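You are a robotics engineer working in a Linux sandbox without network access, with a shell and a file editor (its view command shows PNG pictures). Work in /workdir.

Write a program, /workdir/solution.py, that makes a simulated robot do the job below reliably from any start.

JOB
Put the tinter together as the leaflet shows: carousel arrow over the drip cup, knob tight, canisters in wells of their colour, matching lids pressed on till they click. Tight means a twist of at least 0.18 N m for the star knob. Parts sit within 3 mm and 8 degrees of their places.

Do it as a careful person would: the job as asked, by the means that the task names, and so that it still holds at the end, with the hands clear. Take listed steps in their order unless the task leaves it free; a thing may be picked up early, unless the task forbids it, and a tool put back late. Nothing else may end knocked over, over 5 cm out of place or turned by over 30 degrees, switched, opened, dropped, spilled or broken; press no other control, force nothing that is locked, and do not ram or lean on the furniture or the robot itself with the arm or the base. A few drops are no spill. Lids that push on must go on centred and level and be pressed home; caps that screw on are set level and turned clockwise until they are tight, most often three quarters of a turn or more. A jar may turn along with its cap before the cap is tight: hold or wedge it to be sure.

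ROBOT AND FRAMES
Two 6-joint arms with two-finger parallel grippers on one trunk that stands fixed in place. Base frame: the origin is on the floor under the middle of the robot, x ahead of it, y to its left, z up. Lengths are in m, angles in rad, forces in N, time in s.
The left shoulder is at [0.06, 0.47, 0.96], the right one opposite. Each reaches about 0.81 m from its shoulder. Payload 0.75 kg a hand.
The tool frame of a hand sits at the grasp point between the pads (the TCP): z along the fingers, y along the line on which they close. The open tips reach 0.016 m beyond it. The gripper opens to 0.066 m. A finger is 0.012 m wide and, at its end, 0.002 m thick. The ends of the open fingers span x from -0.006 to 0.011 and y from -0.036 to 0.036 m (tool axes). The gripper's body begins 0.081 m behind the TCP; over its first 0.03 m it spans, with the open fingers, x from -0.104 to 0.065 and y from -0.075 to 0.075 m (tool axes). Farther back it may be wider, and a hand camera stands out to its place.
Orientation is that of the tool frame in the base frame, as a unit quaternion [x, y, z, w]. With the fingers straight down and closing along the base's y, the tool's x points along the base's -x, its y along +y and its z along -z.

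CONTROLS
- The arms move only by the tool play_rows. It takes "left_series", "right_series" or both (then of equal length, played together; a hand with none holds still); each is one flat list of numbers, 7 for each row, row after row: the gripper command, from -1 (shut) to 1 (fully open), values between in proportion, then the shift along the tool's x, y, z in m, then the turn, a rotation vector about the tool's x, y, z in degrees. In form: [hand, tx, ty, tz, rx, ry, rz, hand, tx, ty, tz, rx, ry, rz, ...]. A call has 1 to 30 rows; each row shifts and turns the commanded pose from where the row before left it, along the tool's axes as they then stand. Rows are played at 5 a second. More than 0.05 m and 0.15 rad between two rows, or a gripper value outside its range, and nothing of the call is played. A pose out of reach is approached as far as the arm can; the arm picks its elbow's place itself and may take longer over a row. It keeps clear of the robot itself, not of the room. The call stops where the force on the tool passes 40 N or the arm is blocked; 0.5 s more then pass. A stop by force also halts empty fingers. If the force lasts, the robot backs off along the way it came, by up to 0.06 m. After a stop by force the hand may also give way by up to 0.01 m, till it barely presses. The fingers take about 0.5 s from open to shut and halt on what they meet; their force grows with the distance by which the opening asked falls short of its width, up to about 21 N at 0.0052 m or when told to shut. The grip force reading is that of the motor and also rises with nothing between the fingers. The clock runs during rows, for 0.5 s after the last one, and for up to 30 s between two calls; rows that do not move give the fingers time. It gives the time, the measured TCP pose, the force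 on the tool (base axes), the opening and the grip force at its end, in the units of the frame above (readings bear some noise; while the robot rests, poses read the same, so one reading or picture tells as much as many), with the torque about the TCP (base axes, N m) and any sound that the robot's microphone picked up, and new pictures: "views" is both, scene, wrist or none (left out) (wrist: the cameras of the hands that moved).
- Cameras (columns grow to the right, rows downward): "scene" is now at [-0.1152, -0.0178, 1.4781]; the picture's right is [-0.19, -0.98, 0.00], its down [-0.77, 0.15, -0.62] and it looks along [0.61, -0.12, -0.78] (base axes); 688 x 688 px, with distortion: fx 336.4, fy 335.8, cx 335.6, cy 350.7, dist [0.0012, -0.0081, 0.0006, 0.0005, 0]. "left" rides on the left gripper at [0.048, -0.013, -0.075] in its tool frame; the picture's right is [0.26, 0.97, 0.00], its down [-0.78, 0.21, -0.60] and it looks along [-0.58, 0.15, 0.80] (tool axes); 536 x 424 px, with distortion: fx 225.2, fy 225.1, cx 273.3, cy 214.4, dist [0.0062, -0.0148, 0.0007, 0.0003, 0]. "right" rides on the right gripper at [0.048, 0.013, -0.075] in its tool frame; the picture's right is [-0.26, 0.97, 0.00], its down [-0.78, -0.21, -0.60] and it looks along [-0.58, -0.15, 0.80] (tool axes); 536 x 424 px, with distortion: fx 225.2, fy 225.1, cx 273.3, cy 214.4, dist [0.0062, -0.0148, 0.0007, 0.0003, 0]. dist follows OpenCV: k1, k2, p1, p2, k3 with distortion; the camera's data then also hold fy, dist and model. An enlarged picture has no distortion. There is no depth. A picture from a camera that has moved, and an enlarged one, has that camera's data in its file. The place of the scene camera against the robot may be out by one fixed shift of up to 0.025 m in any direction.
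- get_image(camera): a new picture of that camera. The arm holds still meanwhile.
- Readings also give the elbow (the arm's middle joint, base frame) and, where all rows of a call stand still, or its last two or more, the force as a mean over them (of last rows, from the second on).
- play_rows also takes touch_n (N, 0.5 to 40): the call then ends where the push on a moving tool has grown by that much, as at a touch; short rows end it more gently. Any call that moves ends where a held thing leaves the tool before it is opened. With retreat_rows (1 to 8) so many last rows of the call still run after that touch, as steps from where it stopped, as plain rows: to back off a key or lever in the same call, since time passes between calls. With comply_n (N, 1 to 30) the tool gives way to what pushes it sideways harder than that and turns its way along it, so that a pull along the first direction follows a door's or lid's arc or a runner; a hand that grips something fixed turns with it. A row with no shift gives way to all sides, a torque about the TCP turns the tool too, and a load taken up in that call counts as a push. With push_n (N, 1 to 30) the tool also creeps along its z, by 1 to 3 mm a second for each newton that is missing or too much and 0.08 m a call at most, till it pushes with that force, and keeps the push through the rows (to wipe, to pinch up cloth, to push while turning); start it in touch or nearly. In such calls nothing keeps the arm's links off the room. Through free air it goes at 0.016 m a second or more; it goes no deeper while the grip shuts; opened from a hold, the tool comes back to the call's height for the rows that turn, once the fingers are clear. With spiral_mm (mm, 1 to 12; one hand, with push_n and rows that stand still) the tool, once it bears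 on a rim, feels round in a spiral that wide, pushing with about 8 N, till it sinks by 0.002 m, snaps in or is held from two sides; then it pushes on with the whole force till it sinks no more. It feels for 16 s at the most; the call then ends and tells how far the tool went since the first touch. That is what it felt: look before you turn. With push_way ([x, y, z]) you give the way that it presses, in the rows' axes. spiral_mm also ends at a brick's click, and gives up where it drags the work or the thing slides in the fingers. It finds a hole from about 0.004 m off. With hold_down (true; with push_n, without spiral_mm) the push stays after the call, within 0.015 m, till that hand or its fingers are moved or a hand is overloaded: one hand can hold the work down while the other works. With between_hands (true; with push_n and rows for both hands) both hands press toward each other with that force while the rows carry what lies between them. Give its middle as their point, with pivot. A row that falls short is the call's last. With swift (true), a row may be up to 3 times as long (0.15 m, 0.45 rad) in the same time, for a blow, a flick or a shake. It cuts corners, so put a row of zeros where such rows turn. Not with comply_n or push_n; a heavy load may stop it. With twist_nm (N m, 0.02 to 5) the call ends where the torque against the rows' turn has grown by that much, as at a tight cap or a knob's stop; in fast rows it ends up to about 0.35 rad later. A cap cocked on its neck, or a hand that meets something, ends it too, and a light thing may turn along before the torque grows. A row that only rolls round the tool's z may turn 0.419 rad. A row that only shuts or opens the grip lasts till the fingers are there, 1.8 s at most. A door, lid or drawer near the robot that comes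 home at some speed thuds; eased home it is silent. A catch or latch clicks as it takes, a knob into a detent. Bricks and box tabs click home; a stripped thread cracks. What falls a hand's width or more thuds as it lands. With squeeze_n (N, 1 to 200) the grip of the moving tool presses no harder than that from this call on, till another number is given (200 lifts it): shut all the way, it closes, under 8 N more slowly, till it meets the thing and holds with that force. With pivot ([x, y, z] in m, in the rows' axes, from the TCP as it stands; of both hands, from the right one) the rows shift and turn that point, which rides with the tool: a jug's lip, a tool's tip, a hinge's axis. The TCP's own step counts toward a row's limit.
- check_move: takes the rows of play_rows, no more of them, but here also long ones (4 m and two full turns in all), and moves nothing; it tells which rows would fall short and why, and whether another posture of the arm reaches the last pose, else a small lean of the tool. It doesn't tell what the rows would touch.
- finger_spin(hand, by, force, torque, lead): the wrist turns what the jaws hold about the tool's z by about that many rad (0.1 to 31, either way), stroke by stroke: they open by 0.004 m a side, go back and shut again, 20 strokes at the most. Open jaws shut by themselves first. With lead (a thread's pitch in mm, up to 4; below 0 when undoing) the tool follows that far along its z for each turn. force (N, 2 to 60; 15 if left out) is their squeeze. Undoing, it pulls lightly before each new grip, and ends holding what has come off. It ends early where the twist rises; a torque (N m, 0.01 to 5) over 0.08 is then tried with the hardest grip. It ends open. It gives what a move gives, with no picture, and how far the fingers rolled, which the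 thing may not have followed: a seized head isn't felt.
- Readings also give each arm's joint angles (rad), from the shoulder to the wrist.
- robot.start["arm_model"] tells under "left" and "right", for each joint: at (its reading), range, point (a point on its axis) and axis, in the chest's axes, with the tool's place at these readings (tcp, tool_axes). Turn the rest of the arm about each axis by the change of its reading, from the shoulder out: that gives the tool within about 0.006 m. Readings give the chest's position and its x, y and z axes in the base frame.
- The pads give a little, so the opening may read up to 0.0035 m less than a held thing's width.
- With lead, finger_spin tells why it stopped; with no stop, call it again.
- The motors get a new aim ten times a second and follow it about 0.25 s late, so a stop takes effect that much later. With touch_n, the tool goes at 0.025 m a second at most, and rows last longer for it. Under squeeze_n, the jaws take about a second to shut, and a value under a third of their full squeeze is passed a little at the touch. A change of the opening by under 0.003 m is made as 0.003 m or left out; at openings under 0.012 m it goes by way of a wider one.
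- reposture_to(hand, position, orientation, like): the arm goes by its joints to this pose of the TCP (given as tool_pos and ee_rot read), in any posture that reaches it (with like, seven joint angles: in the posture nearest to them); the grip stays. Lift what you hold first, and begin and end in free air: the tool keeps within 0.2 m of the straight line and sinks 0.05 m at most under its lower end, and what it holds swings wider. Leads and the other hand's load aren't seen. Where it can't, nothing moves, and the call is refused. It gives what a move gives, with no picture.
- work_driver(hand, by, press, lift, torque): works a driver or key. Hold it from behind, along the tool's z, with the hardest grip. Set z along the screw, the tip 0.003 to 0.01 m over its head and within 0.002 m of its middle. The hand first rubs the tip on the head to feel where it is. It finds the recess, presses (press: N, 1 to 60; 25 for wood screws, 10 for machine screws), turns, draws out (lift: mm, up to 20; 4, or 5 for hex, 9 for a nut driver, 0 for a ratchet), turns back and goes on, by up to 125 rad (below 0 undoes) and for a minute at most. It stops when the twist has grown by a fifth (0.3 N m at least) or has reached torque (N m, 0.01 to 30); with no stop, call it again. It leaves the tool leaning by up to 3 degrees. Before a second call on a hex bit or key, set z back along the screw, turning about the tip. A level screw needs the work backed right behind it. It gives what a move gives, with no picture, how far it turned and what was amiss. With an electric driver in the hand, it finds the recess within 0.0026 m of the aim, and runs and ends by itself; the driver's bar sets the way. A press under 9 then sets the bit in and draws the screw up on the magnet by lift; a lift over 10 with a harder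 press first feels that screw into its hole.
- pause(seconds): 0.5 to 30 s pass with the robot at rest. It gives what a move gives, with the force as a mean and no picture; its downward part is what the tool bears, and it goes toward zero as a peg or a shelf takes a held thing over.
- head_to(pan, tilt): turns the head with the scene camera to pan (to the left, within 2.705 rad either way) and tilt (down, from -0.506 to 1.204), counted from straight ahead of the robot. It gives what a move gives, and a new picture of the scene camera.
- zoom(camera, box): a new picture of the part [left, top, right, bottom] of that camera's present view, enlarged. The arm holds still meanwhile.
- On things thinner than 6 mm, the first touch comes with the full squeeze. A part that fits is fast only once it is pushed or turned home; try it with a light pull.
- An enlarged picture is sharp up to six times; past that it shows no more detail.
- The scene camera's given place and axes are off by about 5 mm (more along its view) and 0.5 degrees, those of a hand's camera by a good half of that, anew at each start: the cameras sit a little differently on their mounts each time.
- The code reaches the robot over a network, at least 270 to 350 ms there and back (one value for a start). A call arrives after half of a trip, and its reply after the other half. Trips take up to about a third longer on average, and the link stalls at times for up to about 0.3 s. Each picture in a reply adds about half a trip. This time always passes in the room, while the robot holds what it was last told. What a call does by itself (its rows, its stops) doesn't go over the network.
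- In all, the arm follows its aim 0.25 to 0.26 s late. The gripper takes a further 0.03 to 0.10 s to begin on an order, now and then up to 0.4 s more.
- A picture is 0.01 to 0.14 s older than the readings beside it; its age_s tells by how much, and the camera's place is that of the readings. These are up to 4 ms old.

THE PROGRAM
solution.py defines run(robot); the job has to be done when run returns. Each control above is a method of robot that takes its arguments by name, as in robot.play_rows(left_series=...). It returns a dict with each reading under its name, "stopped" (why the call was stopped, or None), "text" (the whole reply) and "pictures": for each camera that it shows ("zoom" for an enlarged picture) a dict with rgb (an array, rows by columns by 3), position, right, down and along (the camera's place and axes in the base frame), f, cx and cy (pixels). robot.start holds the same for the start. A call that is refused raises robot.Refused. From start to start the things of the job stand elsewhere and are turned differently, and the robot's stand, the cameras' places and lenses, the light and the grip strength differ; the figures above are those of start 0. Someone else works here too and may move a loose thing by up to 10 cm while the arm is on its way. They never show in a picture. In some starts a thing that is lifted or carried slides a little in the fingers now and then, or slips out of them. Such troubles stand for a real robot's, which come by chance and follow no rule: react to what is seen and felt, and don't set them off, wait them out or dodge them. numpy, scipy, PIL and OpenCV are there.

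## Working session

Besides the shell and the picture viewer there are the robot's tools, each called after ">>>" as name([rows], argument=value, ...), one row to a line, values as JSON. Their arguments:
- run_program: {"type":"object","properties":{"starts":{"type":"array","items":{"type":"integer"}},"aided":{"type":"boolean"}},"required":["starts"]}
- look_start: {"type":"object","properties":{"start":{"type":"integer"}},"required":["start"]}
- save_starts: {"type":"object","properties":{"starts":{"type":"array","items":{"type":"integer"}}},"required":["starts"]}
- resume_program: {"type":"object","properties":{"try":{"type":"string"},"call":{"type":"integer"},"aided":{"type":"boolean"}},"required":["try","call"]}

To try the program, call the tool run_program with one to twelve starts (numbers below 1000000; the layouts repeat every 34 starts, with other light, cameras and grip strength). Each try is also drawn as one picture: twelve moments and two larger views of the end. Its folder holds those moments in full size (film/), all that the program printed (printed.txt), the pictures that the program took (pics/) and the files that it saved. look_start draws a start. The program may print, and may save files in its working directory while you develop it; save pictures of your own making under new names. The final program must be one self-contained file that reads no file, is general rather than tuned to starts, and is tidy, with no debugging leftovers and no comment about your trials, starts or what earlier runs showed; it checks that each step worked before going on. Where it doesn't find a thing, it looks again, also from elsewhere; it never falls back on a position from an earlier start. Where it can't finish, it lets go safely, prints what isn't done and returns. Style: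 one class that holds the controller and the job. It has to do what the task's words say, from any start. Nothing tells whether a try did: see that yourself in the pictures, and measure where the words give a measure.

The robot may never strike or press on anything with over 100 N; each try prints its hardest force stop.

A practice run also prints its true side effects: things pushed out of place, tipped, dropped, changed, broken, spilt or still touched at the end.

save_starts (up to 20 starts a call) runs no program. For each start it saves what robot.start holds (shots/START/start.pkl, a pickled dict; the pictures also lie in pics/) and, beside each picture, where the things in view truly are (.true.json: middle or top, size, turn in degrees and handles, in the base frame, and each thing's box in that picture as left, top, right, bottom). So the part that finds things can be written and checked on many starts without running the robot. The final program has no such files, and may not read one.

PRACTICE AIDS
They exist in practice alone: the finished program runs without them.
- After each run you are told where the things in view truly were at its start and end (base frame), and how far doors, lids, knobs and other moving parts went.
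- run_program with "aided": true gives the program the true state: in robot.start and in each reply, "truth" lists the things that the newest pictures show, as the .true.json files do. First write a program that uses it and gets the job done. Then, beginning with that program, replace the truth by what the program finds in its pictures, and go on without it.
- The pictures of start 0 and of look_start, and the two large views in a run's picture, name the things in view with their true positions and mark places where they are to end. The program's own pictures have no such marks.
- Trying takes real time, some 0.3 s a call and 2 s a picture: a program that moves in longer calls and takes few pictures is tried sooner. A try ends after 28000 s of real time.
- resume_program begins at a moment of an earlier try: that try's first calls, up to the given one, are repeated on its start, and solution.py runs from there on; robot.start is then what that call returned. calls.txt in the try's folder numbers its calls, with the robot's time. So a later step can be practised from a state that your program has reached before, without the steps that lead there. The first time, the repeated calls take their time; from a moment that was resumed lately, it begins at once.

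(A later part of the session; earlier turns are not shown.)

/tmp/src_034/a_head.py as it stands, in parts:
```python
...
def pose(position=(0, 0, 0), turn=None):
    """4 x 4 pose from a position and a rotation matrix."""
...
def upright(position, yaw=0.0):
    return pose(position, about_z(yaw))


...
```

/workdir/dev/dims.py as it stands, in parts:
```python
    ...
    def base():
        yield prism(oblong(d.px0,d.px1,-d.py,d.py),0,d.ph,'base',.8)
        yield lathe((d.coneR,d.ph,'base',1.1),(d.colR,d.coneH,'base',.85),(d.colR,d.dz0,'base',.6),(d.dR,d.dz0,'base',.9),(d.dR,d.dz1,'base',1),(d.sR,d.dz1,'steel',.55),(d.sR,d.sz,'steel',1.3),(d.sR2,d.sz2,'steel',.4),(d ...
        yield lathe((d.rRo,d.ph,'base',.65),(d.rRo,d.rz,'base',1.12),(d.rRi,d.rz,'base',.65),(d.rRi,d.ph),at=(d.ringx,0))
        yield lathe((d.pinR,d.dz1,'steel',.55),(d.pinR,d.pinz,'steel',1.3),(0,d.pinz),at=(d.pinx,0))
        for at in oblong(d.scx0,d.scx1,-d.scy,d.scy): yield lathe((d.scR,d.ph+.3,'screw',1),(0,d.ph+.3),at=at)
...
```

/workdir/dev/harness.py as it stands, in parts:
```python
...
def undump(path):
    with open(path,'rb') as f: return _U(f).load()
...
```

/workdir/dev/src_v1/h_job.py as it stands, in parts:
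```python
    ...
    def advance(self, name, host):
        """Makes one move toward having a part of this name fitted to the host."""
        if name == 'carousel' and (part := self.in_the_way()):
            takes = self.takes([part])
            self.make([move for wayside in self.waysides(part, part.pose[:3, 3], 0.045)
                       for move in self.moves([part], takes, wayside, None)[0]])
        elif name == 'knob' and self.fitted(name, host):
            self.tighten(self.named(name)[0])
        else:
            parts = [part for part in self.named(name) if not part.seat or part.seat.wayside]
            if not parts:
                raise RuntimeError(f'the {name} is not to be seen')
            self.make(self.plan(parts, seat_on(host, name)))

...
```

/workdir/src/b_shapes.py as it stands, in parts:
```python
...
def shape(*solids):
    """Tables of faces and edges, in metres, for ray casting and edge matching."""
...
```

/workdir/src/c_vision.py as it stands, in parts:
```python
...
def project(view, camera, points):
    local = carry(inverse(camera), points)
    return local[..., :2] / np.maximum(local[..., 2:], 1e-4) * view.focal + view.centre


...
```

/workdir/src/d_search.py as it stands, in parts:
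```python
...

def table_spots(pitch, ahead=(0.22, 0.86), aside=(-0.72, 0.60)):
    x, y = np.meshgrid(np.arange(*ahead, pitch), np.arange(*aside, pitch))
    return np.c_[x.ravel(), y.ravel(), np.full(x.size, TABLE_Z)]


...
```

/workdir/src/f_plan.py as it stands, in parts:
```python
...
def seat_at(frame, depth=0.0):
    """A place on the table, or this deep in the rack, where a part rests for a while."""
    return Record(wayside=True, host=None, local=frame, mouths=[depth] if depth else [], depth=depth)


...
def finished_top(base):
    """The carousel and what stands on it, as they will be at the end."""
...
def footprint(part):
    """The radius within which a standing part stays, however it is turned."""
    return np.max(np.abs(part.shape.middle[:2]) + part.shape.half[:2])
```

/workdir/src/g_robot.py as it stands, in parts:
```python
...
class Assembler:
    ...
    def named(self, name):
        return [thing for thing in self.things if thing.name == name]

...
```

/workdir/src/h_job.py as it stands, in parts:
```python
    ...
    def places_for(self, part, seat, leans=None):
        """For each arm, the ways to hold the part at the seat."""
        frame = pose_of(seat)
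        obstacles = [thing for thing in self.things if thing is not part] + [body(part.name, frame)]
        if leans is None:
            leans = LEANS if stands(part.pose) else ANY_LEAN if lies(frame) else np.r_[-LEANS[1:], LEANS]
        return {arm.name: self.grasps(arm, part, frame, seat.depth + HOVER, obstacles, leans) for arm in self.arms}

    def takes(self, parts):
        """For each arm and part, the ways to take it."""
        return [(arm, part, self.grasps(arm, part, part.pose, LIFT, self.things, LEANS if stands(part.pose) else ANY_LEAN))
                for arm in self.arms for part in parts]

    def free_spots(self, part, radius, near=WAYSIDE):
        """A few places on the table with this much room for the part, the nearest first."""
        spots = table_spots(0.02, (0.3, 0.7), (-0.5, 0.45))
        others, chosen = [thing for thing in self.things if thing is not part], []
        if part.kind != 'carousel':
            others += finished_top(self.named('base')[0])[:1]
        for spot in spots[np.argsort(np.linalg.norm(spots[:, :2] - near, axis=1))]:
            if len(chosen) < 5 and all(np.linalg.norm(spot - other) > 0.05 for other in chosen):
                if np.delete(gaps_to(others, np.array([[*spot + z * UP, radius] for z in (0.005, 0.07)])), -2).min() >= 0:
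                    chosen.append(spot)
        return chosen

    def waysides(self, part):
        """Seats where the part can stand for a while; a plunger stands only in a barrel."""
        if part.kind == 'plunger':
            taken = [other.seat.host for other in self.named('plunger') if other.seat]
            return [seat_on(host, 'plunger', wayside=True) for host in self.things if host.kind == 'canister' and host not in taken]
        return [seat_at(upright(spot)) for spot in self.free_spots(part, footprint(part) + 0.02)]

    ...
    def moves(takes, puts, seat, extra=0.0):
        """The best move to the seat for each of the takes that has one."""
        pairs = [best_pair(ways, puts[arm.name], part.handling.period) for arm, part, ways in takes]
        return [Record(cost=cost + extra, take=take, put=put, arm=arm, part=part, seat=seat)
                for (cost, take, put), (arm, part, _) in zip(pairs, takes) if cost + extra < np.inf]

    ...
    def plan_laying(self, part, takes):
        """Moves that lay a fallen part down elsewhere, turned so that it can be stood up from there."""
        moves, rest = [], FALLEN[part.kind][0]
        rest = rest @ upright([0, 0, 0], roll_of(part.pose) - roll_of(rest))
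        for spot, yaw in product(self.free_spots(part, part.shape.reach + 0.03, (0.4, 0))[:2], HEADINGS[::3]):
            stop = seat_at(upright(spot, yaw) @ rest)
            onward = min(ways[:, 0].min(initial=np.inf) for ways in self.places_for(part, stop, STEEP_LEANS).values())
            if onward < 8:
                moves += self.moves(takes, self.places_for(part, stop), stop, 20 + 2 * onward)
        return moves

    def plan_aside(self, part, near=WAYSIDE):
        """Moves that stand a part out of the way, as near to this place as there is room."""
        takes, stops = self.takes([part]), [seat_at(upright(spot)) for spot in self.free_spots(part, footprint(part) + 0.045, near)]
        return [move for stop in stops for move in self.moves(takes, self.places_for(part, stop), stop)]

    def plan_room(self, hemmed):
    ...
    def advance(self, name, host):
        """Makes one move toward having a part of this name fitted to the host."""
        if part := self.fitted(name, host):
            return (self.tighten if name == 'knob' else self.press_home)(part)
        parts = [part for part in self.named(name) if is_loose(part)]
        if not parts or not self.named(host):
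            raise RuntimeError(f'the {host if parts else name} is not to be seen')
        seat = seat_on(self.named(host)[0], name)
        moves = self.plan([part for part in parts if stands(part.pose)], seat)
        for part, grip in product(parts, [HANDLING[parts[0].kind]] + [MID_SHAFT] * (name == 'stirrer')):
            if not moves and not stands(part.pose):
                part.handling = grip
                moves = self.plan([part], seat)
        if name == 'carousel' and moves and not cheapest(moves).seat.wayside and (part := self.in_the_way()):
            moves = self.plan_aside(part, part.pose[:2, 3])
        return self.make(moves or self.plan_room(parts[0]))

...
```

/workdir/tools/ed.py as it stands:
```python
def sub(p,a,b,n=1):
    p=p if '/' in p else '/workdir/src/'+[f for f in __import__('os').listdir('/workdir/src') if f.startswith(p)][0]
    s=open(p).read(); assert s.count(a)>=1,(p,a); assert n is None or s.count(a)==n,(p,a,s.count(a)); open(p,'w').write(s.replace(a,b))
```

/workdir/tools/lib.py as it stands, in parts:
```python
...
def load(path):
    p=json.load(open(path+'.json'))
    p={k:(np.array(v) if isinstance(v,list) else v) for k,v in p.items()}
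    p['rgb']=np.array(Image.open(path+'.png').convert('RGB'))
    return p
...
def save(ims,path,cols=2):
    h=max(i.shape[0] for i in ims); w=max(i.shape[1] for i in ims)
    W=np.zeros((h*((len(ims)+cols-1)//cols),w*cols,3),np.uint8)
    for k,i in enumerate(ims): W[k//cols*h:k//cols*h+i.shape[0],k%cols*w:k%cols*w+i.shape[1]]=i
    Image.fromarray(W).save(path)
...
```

```bash
cd /workdir && cat > /tmp/e5.py <<'EOF'
exec(open('/workdir/tools/ed.py').read())
sub('h_', '''        """A few places on the table with this much room for the part, the nearest first."""
        spots = table_spots(0.02, (0.3, 0.7), (-0.5, 0.45))''', '''        """Yields places on the table with this much room for the part, the nearest first."""
        spots = table_spots(0.02, (0.3, 0.7), (-0.54, 0.45))''')
sub('h_', "            if len(chosen) < 5 and all(", "            if all(")
sub('h_', '''                    chosen.append(spot)
        return chosen
''', '''                    chosen.append(spot)
                    yield spot
''')
sub('h_', "for spot in self.free_spots(part, footprint(part) + 0.02)]", "for spot in islice(self.free_spots(part, footprint(part) + 0.02), 5)]")
sub('h_', "product(self.free_spots(part, part.shape.reach + 0.03, (0.4, 0))[:2], HEADINGS[::3])", "product(islice(self.free_spots(part, part.shape.reach + 0.03, (0.4, 0)), 2), HEADINGS[::3])")
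sub('h_', '''        takes, stops = self.takes([part]), [seat_at(upright(spot)) for spot in self.free_spots(part, footprint(part) + 0.045, near)]
        return [move for stop in stops for move in self.moves(takes, self.places_for(part, stop), stop)]
''', '''        takes = self.takes([part])
        stops = (seat_at(upright(spot)) for room in (0.045, 0.025) for spot in self.free_spots(part, footprint(part) + room, near))
        return list(islice((move for stop in stops for move in self.moves(takes, self.places_for(part, stop), stop)), 5))
''')
sub('h_', "            moves = self.plan_aside(part, part.pose[:2, 3])\n", "            moves = self.plan_aside(part, part.pose[:2, 3]) or moves\n")
EOF
python /tmp/e5.py; python dev/dry.py 8 -v 2>&1 | grep -v travel | cut -c1-200 | head -14
```

```text
8 z_start212
    cup left lean/heading [40.0 240.0] 320.00 cost 1.30 1.75 final
    carousel left lean/heading [30.0 240.0] -120.00 cost 1.00 0.96 [0.0 0.0 1.0 360.0 100.0 740.0]
    green canister right lean/heading [30.0 130.0] 130.00 cost 1.14 1.00 [0.0 0.0 1.0 300.0 -80.0 740.0]
    blue lid right lean/heading [30.0 80.0] 60.00 cost 2.07 1.43 [0.0 0.0 1.0 420.0 -540.0 740.0]
    stirrer right lean/heading [30.0 350.0] 330.00 cost 1.19 1.13 [0.0 0.0 1.0 680.0 -540.0 740.0]
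    carousel right lean/heading [30.0 80.0] 80.00 cost 2.96 1.21 final
    spacer left lean/heading [30.0 240.0] 220.00 cost 1.54 1.62 [0.0 0.0 1.0 300.0 80.0 740.0]
    spacer right lean/heading [20.0 150.0] 90.00 cost 2.21 2.06 final
    knob left lean/heading [30.0 240.0] 240.00 cost 0.84 1.01 [0.0 0.0 1.0 300.0 80.0 740.0]
    knob right lean/heading [30.0 130.0] 60.00 cost 1.51 1.14 final
    green canister left lean/heading [50.0 250.0] 250.00 cost 1.79 2.53 final
    red canister right lean/heading [30.0 210.0] 210.00 cost 1.06 1.18 final
    blue canister right lean/heading [30.0 140.0] 140.00 cost 1.03 1.39 final
```

```bash
cd /workdir && cat > /tmp/t.py <<'EOF'
exec(open('/workdir/dev/harness.py').read())
ims=[]
for f in sorted(glob.glob('/tmp/map_*.pkl'))[:18:3]:
    view,cam,things=undump(f)
    x,y=np.meshgrid(np.arange(1.0,0.1,-.002),np.arange(.7,-.8,-.002),indexing='ij')
    px=project(view,cam,np.stack([x,y,0*x+TABLE_Z],-1)).astype(np.float32)
    im=cv2.remap(np.clip(view.rgb,0,255).astype(np.uint8),px,None,cv2.INTER_LINEAR)
    cv2.rectangle(im,(int((.7-.45)/.002),int(.3/.002)),(int((.7+.54)/.002),int(.7/.002)),(255,0,255),1); ims.append(im)
save(ims,'/tmp/m.jpg',2)
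EOF
python /tmp/t.py
```

```text
(no output)
```

View /tmp/m.jpg

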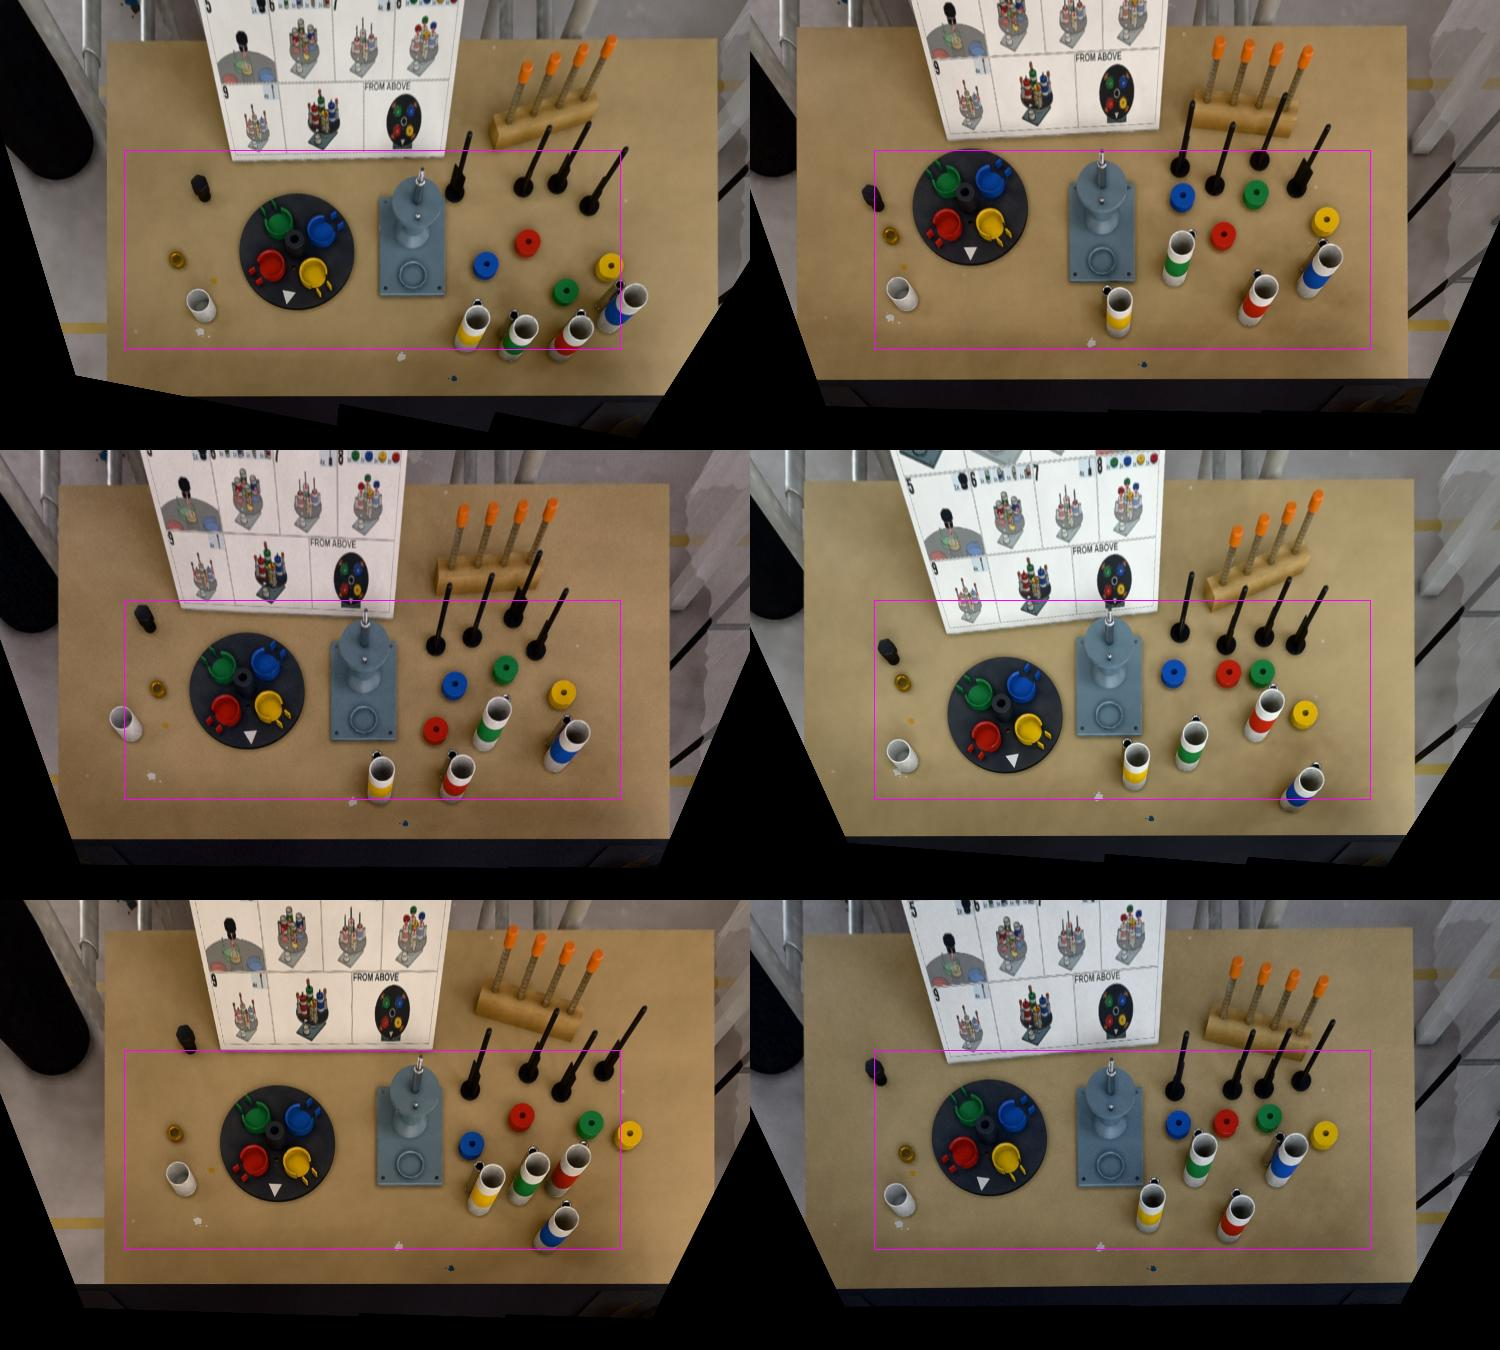

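```bash
cd /workdir && cat > /tmp/e6.py <<'EOF'
exec(open('/workdir/tools/ed.py').read())
sub('h_', '''        spots = table_spots(0.02, (0.3, 0.7), (-0.54, 0.45))
''', '''        base = self.named('base')[0]
        spots = table_spots(0.02, (0.3, 0.7), base.pose[1, 3] + np.array([-0.52, 0.53]))
''')
sub('h_', "            others += finished_top(self.named('base')[0])[:1]", "            others += finished_top(base)[:1]")
sub('d_', "aside=(-0.72, 0.60)", "aside=(-0.78, 0.60)")
EOF
python /tmp/e6.py; python - <<'EOF'
import json
for l in range(34):
    T=json.load(open('/workdir/shots/%d/pics/000_scene.true.json'%l))['things']
    c=[t['centre'] for t in T if 'carousel' in t['name']]
    print(l,[round(x,2) for x in c[0][:2]] if c else None,end='; ')
EOF
cat dev/cfg.json; cat solution.py
```

```text
0 [0.5, 0.12]; 1 [0.46, 0.14]; 2 [0.5, 0.15]; 3 [0.56, 0.25]; 4 [0.5, 0.23]; 5 [0.44, 0.1]; 6 [0.51, 0.23]; 7 [0.48, 0.09]; 8 [0.45, 0.11]; 9 [0.48, 0.24]; 10 [0.57, 0.24]; 11 [0.52, 0.1]; 12 [0.55, 0.03]; 13 [0.52, 0.2]; 14 [0.51, 0.22]; 15 [0.49, 0.12]; 16 [0.52, 0.12]; 17 [0.46, 0.2]; 18 [0.51, 0.22]; 19 [0.49, 0.24]; 20 [0.44, 0.22]; 21 [0.53, 0.24]; 22 [0.54, 0.2]; 23 [0.5, 0.24]; 24 [0.46, 0.23]; 25 [0.59, 0.13]; 26 [0.45, 0.22]; 27 [0.43, 0.09]; 28 [0.48, 0.1]; 29 [0.54, 0.22]; 30 [0.54, 0.1]; 31 [0.52, 0.23]; 32 [0.57, 0.21]; 33 [0.56, 0.11]; {"until":2}
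exec(open('/workdir/dev/harness.py').read())
def run(robot): run_steps(robot)
```

>>> run_program(starts=[223,224,225,226,227,228,229,230])

```text
start 223: the program ran to its end; ended at 236 s after 154 calls; force stops 0; side effects: none; picture: runs/036_start223/film.png
truly, at the start (base frame, m): drip cup middle [0.306, 0.395, 0.756], turned -101.0 degrees; tinter carousel middle [0.49, 0.236, 0.757], turned -84.0 degrees; brass spacer middle [0.512, 0.451, 0.744], turned -64.0 degrees; red tint canister middle [0.313, -0.175, 0.777], turned 9.0 degrees; tint stirrer middle [0.6, -0.128, 0.794], turned 13.0 degrees; pump plunger middle [0.747, -0.186, 0.799], turned -108.0 degrees; yellow tint canister middle [0.421, -0.125, 0.777], turned -23.0 degrees; tint stirrer middle [0.615, -0.213, 0.794], turned 20.0 degrees; pump plunger middle [0.732, -0.233, 0.799], turned -108.0 degrees; blue tint canister middle [0.368, -0.347, 0.777], turned 23.0 degrees; tint stirrer middle [0.597, -0.298, 0.794], turned 14.0 degrees; pump plunger middle [0.716, -0.281, 0.799], turned -108.0 degrees; green tint canister middle [0.42, -0.213, 0.777], turned -10.0 degrees; tint stirrer middle [0.638, -0.429, 0.794], turned -31.0 degrees; pump plunger middle [0.701, -0.329, 0.799], turned -108.0 degrees; star knob middle [0.576, 0.437, 0.754], turned -73.0 degrees
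truly, at the end (base frame, m): drip cup middle [0.45, -0.009, 0.764], turned 116.0 degrees; tinter carousel middle [0.54, -0.011, 0.827], turned -90.0 degrees; brass spacer middle [0.512, 0.451, 0.744], turned -64.0 degrees; red tint canister middle [0.313, -0.175, 0.777], turned 9.0 degrees; tint stirrer middle [0.33, 0.128, 0.794], turned 52.0 degrees; pump plunger middle [0.747, -0.186, 0.799], turned -108.0 degrees; yellow tint canister middle [0.342, -0.513, 0.777], turned 0.0 degrees; tint stirrer middle [0.615, -0.213, 0.794], turned 20.0 degrees; pump plunger middle [0.732, -0.233, 0.799], turned -108.0 degrees; blue tint canister middle [0.368, -0.347, 0.777], turned 23.0 degrees; tint stirrer middle [0.597, -0.298, 0.794], turned 14.0 degrees; pump plunger middle [0.716, -0.281, 0.799], turned -108.0 degrees; green tint canister middle [0.42, -0.213, 0.777], turned -10.0 degrees; tint stirrer middle [0.638, -0.429, 0.794], turned -31.0 degrees; pump plunger middle [0.701, -0.329, 0.799], turned -108.0 degrees; star knob middle [0.576, 0.437, 0.754], turned -73.0 degrees

start 224: the program ran to its end; ended at 218 s after 140 calls; force stops 0; side effects: none; picture: runs/036_start224/film.png
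truly, at the start (base frame, m): drip cup middle [0.539, 0.436, 0.756], turned -59.0 degrees; tinter carousel middle [0.438, 0.224, 0.757], turned -75.0 degrees; brass spacer middle [0.635, 0.361, 0.744], turned -82.0 degrees; red tint canister middle [0.308, -0.27, 0.777], turned 15.0 degrees; tint stirrer middle [0.611, -0.168, 0.794], turned 3.0 degrees; pump plunger middle [0.732, -0.163, 0.799], turned -107.0 degrees; yellow tint canister middle [0.36, -0.082, 0.777], turned 29.0 degrees; tint stirrer middle [0.596, -0.238, 0.794], turned 5.0 degrees; pump plunger middle [0.717, -0.211, 0.799], turned -107.0 degrees; blue tint canister middle [0.396, -0.376, 0.777], turned -29.0 degrees; tint stirrer middle [0.613, -0.295, 0.794], turned 0.0 degrees; pump plunger middle [0.702, -0.259, 0.799], turned -107.0 degrees; green tint canister middle [0.428, -0.228, 0.777], turned -36.0 degrees; tint stirrer middle [0.612, -0.436, 0.794], turned 27.0 degrees; pump plunger middle [0.687, -0.306, 0.799], turned -107.0 degrees; star knob middle [0.691, 0.427, 0.754], turned -103.0 degrees
truly, at the end (base frame, m): drip cup middle [0.45, -0.011, 0.764], turned -139.0 degrees; tinter carousel middle [0.54, -0.01, 0.827], turned -91.0 degrees; red tint canister middle [0.308, -0.27, 0.777], turned 15.0 degrees; tint stirrer middle [0.611, -0.168, 0.794], turned 3.0 degrees; pump plunger middle [0.732, -0.163, 0.799], turned -107.0 degrees; yellow tint canister middle [0.36, -0.082, 0.777], turned 29.0 degrees; tint stirrer middle [0.596, -0.238, 0.794], turned 5.0 degrees; pump plunger middle [0.717, -0.211, 0.799], turned -107.0 degrees; blue tint canister middle [0.396, -0.376, 0.777], turned -29.0 degrees; tint stirrer middle [0.613, -0.295, 0.794], turned 0.0 degrees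; pump plunger middle [0.702, -0.259, 0.799], turned -107.0 degrees; green tint canister middle [0.428, -0.228, 0.777], turned -36.0 degrees; tint stirrer middle [0.612, -0.436, 0.794], turned 27.0 degrees; pump plunger middle [0.687, -0.306, 0.799], turned -107.0 degrees; star knob middle [0.691, 0.427, 0.754], turned -103.0 degrees; red canister lid middle [0.53, -0.229, 0.748], turned -90.0 degrees
25 t45 STOP stopped (left hand): the held thing left the tool; the commanded pose is now the measured 
Trouble: the cup slipped out of the fingers.
Trouble: the cup is not where it was.

start 225: the program ran to its end; ended at 190 s after 127 calls; force stops 0; side effects: none; picture: runs/036_start225/film.png
truly, at the start (base frame, m): drip cup middle [0.443, 0.413, 0.756], turned -91.0 degrees; tinter carousel middle [0.527, 0.241, 0.757], turned -86.0 degrees; brass spacer middle [0.537, 0.419, 0.744], turned -111.0 degrees; red tint canister middle [0.328, -0.258, 0.777], turned -34.0 degrees; tint stirrer middle [0.601, -0.124, 0.794], turned 1.0 degrees; pump plunger middle [0.713, -0.172, 0.799], turned -99.0 degrees; yellow tint canister middle [0.382, -0.145, 0.777], turned -1.0 degrees; tint stirrer middle [0.604, -0.246, 0.794], turned -18.0 degrees; pump plunger middle [0.705, -0.221, 0.799], turned -99.0 degrees; blue tint canister middle [0.318, -0.358, 0.777], turned -9.0 degrees; tint stirrer middle [0.606, -0.306, 0.794], turned 0.0 degrees; pump plunger middle [0.697, -0.271, 0.799], turned -99.0 degrees; green tint canister middle [0.446, -0.278, 0.777], turned -22.0 degrees; tint stirrer middle [0.608, -0.368, 0.794], turned -12.0 degrees; pump plunger middle [0.69, -0.32, 0.799], turned -99.0 degrees; star knob middle [0.661,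 0.429, 0.754], turned -113.0 degrees
truly, at the end (base frame, m): drip cup middle [0.45, -0.009, 0.764], turned -155.0 degrees; tinter carousel middle [0.54, -0.01, 0.827], turned -91.0 degrees; brass spacer middle [0.537, 0.419, 0.744], turned -111.0 degrees; red tint canister middle [0.328, -0.258, 0.777], turned -34.0 degrees; tint stirrer middle [0.335, 0.028, 0.794], turned 31.0 degrees; pump plunger middle [0.713, -0.172, 0.799], turned -99.0 degrees; yellow tint canister middle [0.382, -0.145, 0.777], turned -1.0 degrees; tint stirrer middle [0.604, -0.246, 0.794], turned -18.0 degrees; pump plunger middle [0.705, -0.221, 0.799], turned -99.0 degrees; blue tint canister middle [0.318, -0.358, 0.777], turned -9.0 degrees; tint stirrer middle [0.606, -0.306, 0.794], turned 0.0 degrees; pump plunger middle [0.697, -0.271, 0.799], turned -99.0 degrees; green tint canister middle [0.446, -0.278, 0.777], turned -22.0 degrees; tint stirrer middle [0.608, -0.368, 0.794], turned -12.0 degrees; pump plunger middle [0.69, -0.32, 0.799], turned -99.0 degrees; red canister lid middle [0.533, -0.247, 0.748], turned -79.0 degrees
Trouble: the cup is not where it was.

start 226: the program ran to its end; ended at 158 s after 111 calls; force stops 0; side effects: none; picture: runs/036_start226/film.png
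truly, at the start (base frame, m): drip cup middle [0.307, 0.391, 0.756], turned -81.0 degrees; tinter carousel middle [0.542, 0.198, 0.757], turned -86.0 degrees; brass spacer middle [0.503, 0.42, 0.744], turned -78.0 degrees; red tint canister middle [0.305, -0.28, 0.777], turned 3.0 degrees; tint stirrer middle [0.624, -0.177, 0.794], turned 11.0 degrees; pump plunger middle [0.701, -0.211, 0.799], turned -86.0 degrees; yellow tint canister middle [0.381, -0.146, 0.777], turned 12.0 degrees; tint stirrer middle [0.595, -0.254, 0.794], turned -1.0 degrees; pump plunger middle [0.704, -0.261, 0.799], turned -86.0 degrees; blue tint canister middle [0.38, -0.394, 0.777], turned -23.0 degrees; tint stirrer middle [0.639, -0.32, 0.794], turned -8.0 degrees; pump plunger middle [0.708, -0.311, 0.799], turned -86.0 degrees; green tint canister middle [0.411, -0.223, 0.777], turned -5.0 degrees; tint stirrer middle [0.617, -0.435, 0.794], turned -33.0 degrees; pump plunger middle [0.711, -0.361, 0.799], turned -86.0 degrees; star knob middle [0.588, 0.44, 0.754], turned -96.0 degrees
truly, at the end (base frame, m): drip cup middle [0.45, -0.01, 0.764], turned 147.0 degrees; tinter carousel middle [0.541, -0.01, 0.827], turned -90.0 degrees; brass spacer middle [0.503, 0.42, 0.744], turned -78.0 degrees; red tint canister middle [0.305, -0.28, 0.777], turned 3.0 degrees; tint stirrer middle [0.624, -0.177, 0.794], turned 11.0 degrees; pump plunger middle [0.701, -0.211, 0.799], turned -86.0 degrees; yellow tint canister middle [0.381, -0.146, 0.777], turned 12.0 degrees; tint stirrer middle [0.595, -0.254, 0.794], turned -1.0 degrees; pump plunger middle [0.704, -0.261, 0.799], turned -86.0 degrees; blue tint canister middle [0.38, -0.394, 0.777], turned -23.0 degrees; tint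 stirrer middle [0.639, -0.32, 0.794], turned -8.0 degrees; pump plunger middle [0.708, -0.311, 0.799], turned -86.0 degrees; green tint canister middle [0.411, -0.223, 0.777], turned -5.0 degrees; tint stirrer middle [0.617, -0.435, 0.794], turned -33.0 degrees; pump plunger middle [0.711, -0.361, 0.799], turned -86.0 degrees; star knob middle [0.588, 0.44, 0.754], turned -96.0 degrees

start 227: the program ran to its end; ended at 167 s after 112 calls; force stops 0; side effects: none; picture: runs/036_start227/film.png
truly, at the start (base frame, m): drip cup middle [0.302, 0.294, 0.756], turned -114.0 degrees; tinter carousel middle [0.501, 0.238, 0.757], turned -100.0 degrees; brass spacer middle [0.539, 0.424, 0.744], turned -97.0 degrees; red tint canister middle [0.324, -0.209, 0.777], turned 30.0 degrees; tint stirrer middle [0.617, -0.163, 0.794], turned -6.0 degrees; pump plunger middle [0.711, -0.171, 0.799], turned -73.0 degrees; yellow tint canister middle [0.316, -0.092, 0.777], turned -2.0 degrees; tint stirrer middle [0.612, -0.248, 0.794], turned -12.0 degrees; pump plunger middle [0.725, -0.219, 0.799], turned -73.0 degrees; blue tint canister middle [0.423, -0.4, 0.777], turned 23.0 degrees; tint stirrer middle [0.609, -0.315, 0.794], turned 3.0 degrees; pump plunger middle [0.739, -0.267, 0.799], turned -73.0 degrees; green tint canister middle [0.424, -0.205, 0.777], turned 27.0 degrees; tint stirrer middle [0.611, -0.378, 0.794], turned -28.0 degrees; pump plunger middle [0.754, -0.315, 0.799], turned -73.0 degrees; star knob middle [0.613, 0.422, 0.754], turned -99.0 degrees
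truly, at the end (base frame, m): drip cup middle [0.45, -0.01, 0.764], turned 108.0 degrees; tinter carousel middle [0.541, -0.01, 0.827], turned -90.0 degrees; brass spacer middle [0.539, 0.424, 0.744], turned -97.0 degrees; red tint canister middle [0.324, -0.209, 0.777], turned 30.0 degrees; tint stirrer middle [0.617, -0.163, 0.794], turned -6.0 degrees; pump plunger middle [0.711, -0.171, 0.799], turned -73.0 degrees; yellow tint canister middle [0.316, -0.092, 0.777], turned -2.0 degrees; tint stirrer middle [0.612, -0.248, 0.794], turned -12.0 degrees; pump plunger middle [0.725, -0.219, 0.799], turned -73.0 degrees; blue tint canister middle [0.423, -0.4, 0.777], turned 23.0 degrees; tint stirrer middle [0.609, -0.315, 0.794], turned 3.0 degrees; pump plunger middle [0.739, -0.267, 0.799], turned -73.0 degrees; green tint canister middle [0.424, -0.205, 0.777], turned 27.0 degrees; tint stirrer middle [0.611, -0.378, 0.794], turned -28.0 degrees; pump plunger middle [0.754, -0.315, 0.799], turned -73.0 degrees; star knob middle [0.613, 0.422, 0.754], turned -99.0 degrees

start 228: the program ran to its end; ended at 174 s after 109 calls; force stops 0; side effects: none; picture: runs/036_start228/film.png
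truly, at the start (base frame, m): drip cup middle [0.398, 0.419, 0.756], turned -104.0 degrees; tinter carousel middle [0.461, 0.228, 0.757], turned -97.0 degrees; brass spacer middle [0.489, 0.453, 0.744], turned -79.0 degrees; red tint canister middle [0.379, -0.308, 0.777], turned 8.0 degrees; tint stirrer middle [0.607, -0.173, 0.794], turned 18.0 degrees; pump plunger middle [0.695, -0.192, 0.799], turned -77.0 degrees; yellow tint canister middle [0.385, -0.132, 0.777], turned -26.0 degrees; tint stirrer middle [0.598, -0.244, 0.794], turned -17.0 degrees; pump plunger middle [0.706, -0.241, 0.799], turned -77.0 degrees; blue tint canister middle [0.378, -0.397, 0.777], turned 1.0 degrees; tint stirrer middle [0.608, -0.315, 0.794], turned -1.0 degrees; pump plunger middle [0.717, -0.29, 0.799], turned -77.0 degrees; green tint canister middle [0.441, -0.221, 0.777], turned 29.0 degrees; tint stirrer middle [0.608, -0.375, 0.794], turned -21.0 degrees; pump plunger middle [0.728, -0.339, 0.799], turned -77.0 degrees; star knob middle [0.627, 0.389, 0.754], turned -119.0 degrees
truly, at the end (base frame, m): drip cup middle [0.45, -0.009, 0.764], turned 175.0 degrees; tinter carousel middle [0.541, -0.01, 0.827], turned -90.0 degrees; brass spacer middle [0.489, 0.453, 0.744], turned -79.0 degrees; red tint canister middle [0.379, -0.308, 0.777], turned 8.0 degrees; tint stirrer middle [0.607, -0.173, 0.794], turned 18.0 degrees; pump plunger middle [0.695, -0.192, 0.799], turned -77.0 degrees; yellow tint canister middle [0.385, -0.132, 0.777], turned -26.0 degrees; tint stirrer middle [0.598, -0.244, 0.794], turned -17.0 degrees; pump plunger middle [0.706, -0.241, 0.799], turned -77.0 degrees; blue tint canister middle [0.378, -0.397, 0.777], turned 1.0 degrees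; tint stirrer middle [0.608, -0.315, 0.794], turned -1.0 degrees; pump plunger middle [0.717, -0.29, 0.799], turned -77.0 degrees; green tint canister middle [0.441, -0.221, 0.777], turned 29.0 degrees; tint stirrer middle [0.608, -0.375, 0.794], turned -21.0 degrees; pump plunger middle [0.728, -0.339, 0.799], turned -77.0 degrees; star knob middle [0.627, 0.389, 0.754], turned -119.0 degrees

start 229: the program ran to its end; ended at 282 s after 181 calls; force stops 0; side effects: none; picture: runs/036_start229/film.png
truly, at the start (base frame, m): drip cup middle [0.34, 0.319, 0.756], turned -100.0 degrees; tinter carousel middle [0.587, 0.133, 0.757], turned -89.0 degrees; brass spacer middle [0.538, 0.285, 0.744], turned -92.0 degrees; red tint canister middle [0.317, -0.384, 0.777], turned 2.0 degrees; tint stirrer middle [0.655, -0.221, 0.794], turned 38.0 degrees; pump plunger middle [0.703, -0.307, 0.799], turned -75.0 degrees; yellow tint canister middle [0.381, -0.215, 0.777], turned -25.0 degrees; tint stirrer middle [0.612, -0.321, 0.794], turned -5.0 degrees; pump plunger middle [0.716, -0.355, 0.799], turned -75.0 degrees; blue tint canister middle [0.401, -0.496, 0.777], turned 26.0 degrees; tint stirrer middle [0.61, -0.404, 0.794], turned 13.0 degrees; pump plunger middle [0.73, -0.403, 0.799], turned -75.0 degrees; green tint canister middle [0.418, -0.379, 0.777], turned 12.0 degrees; tint stirrer middle [0.636, -0.482, 0.794], turned -11.0 degrees; pump plunger middle [0.743, -0.451, 0.799], turned -75.0 degrees; star knob middle [0.622, 0.307, 0.754], turned -63.0 degrees
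truly, at the end (base frame, m): drip cup middle [0.45, -0.109, 0.764], turned -61.0 degrees; tinter carousel middle [0.54, -0.11, 0.827], turned -90.0 degrees; brass spacer middle [0.538, 0.285, 0.744], turned -92.0 degrees; red tint canister middle [0.317, -0.384, 0.777], turned 2.0 degrees; tint stirrer middle [0.655, -0.221, 0.794], turned 38.0 degrees; pump plunger middle [0.703, -0.307, 0.799], turned -75.0 degrees; yellow tint canister middle [0.381, -0.215, 0.777], turned -25.0 degrees; tint stirrer middle [0.612, -0.321, 0.794], turned -5.0 degrees; pump plunger middle [0.716, -0.355, 0.799], turned -75.0 degrees; blue tint canister middle [0.401, -0.496, 0.777], turned 26.0 degrees; tint stirrer middle [0.61, -0.404, 0.794], turned 13.0 degrees; pump plunger middle [0.73, -0.403, 0.799], turned -75.0 degrees; green tint canister middle [0.418, -0.379, 0.777], turned 12.0 degrees; tint stirrer middle [0.636, -0.482, 0.794], turned -11.0 degrees; pump plunger middle [0.743, -0.451, 0.799], turned -75.0 degrees; star knob middle [0.622, 0.307, 0.754], turned -63.0 degrees
Trouble: the carousel is not where it was.

start 230: the program ran to its end; ended at 161 s after 103 calls; force stops 0; side effects: none; picture: runs/036_start230/film.png
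truly, at the start (base frame, m): drip cup middle [0.392, 0.449, 0.756], turned -64.0 degrees; tinter carousel middle [0.454, 0.22, 0.757], turned -78.0 degrees; brass spacer middle [0.482, 0.42, 0.744], turned -89.0 degrees; red tint canister middle [0.372, -0.32, 0.777], turned 12.0 degrees; tint stirrer middle [0.593, -0.161, 0.794], turned -15.0 degrees; pump plunger middle [0.688, -0.175, 0.799], turned -77.0 degrees; yellow tint canister middle [0.442, -0.138, 0.777], turned -33.0 degrees; tint stirrer middle [0.624, -0.226, 0.794], turned 7.0 degrees; pump plunger middle [0.699, -0.223, 0.799], turned -77.0 degrees; blue tint canister middle [0.36, -0.396, 0.777], turned 4.0 degrees; tint stirrer middle [0.607, -0.322, 0.794], turned 20.0 degrees; pump plunger middle [0.71, -0.272, 0.799], turned -77.0 degrees; green tint canister middle [0.326, -0.152, 0.777], turned 26.0 degrees; tint stirrer middle [0.645, -0.424, 0.794], turned -31.0 degrees; pump plunger middle [0.721, -0.321, 0.799], turned -77.0 degrees; star knob middle [0.554, 0.429, 0.754], turned -71.0 degrees
truly, at the end (base frame, m): drip cup middle [0.45, -0.01, 0.764], turned -146.0 degrees; tinter carousel middle [0.54, -0.01, 0.827], turned -90.0 degrees; brass spacer middle [0.482, 0.42, 0.744], turned -89.0 degrees; red tint canister middle [0.372, -0.32, 0.777], turned 12.0 degrees; tint stirrer middle [0.593, -0.161, 0.794], turned -15.0 degrees; pump plunger middle [0.688, -0.175, 0.799], turned -77.0 degrees; yellow tint canister middle [0.336, 0.048, 0.777], turned 0.0 degrees; tint stirrer middle [0.624, -0.226, 0.794], turned 7.0 degrees; pump plunger middle [0.699, -0.223, 0.799], turned -77.0 degrees; blue tint canister middle [0.36, -0.396, 0.777], turned 4.0 degrees; tint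 stirrer middle [0.607, -0.322, 0.794], turned 20.0 degrees; pump plunger middle [0.71, -0.272, 0.799], turned -77.0 degrees; green tint canister middle [0.326, -0.152, 0.777], turned 26.0 degrees; tint stirrer middle [0.645, -0.424, 0.794], turned -31.0 degrees; pump plunger middle [0.721, -0.321, 0.799], turned -77.0 degrees; star knob middle [0.554, 0.429, 0.754], turned -71.0 degrees
```

```bash
cd /workdir && cat dev/cfg.json && ls && wc -l src/* && ls runs | tail -20
```

```text
{"until":2}
dev
final.py
pics
runs
shots
solution.py
src
start0
tools
   108 src/a_head.py
   168 src/b_shapes.py
   285 src/c_vision.py
   266 src/d_search.py
   151 src/e_arm.py
   111 src/f_plan.py
   339 src/g_robot.py
   451 src/h_job.py
  1879 total
031_start117
031_start118
032_start0
032_start2
033_start119
033_start120
034_start208
034_start209
035_start210
035_start211
035_start212
035_start213
036_start223
036_start224
036_start225
036_start226
036_start227
036_start228
036_start229
036_start230
```

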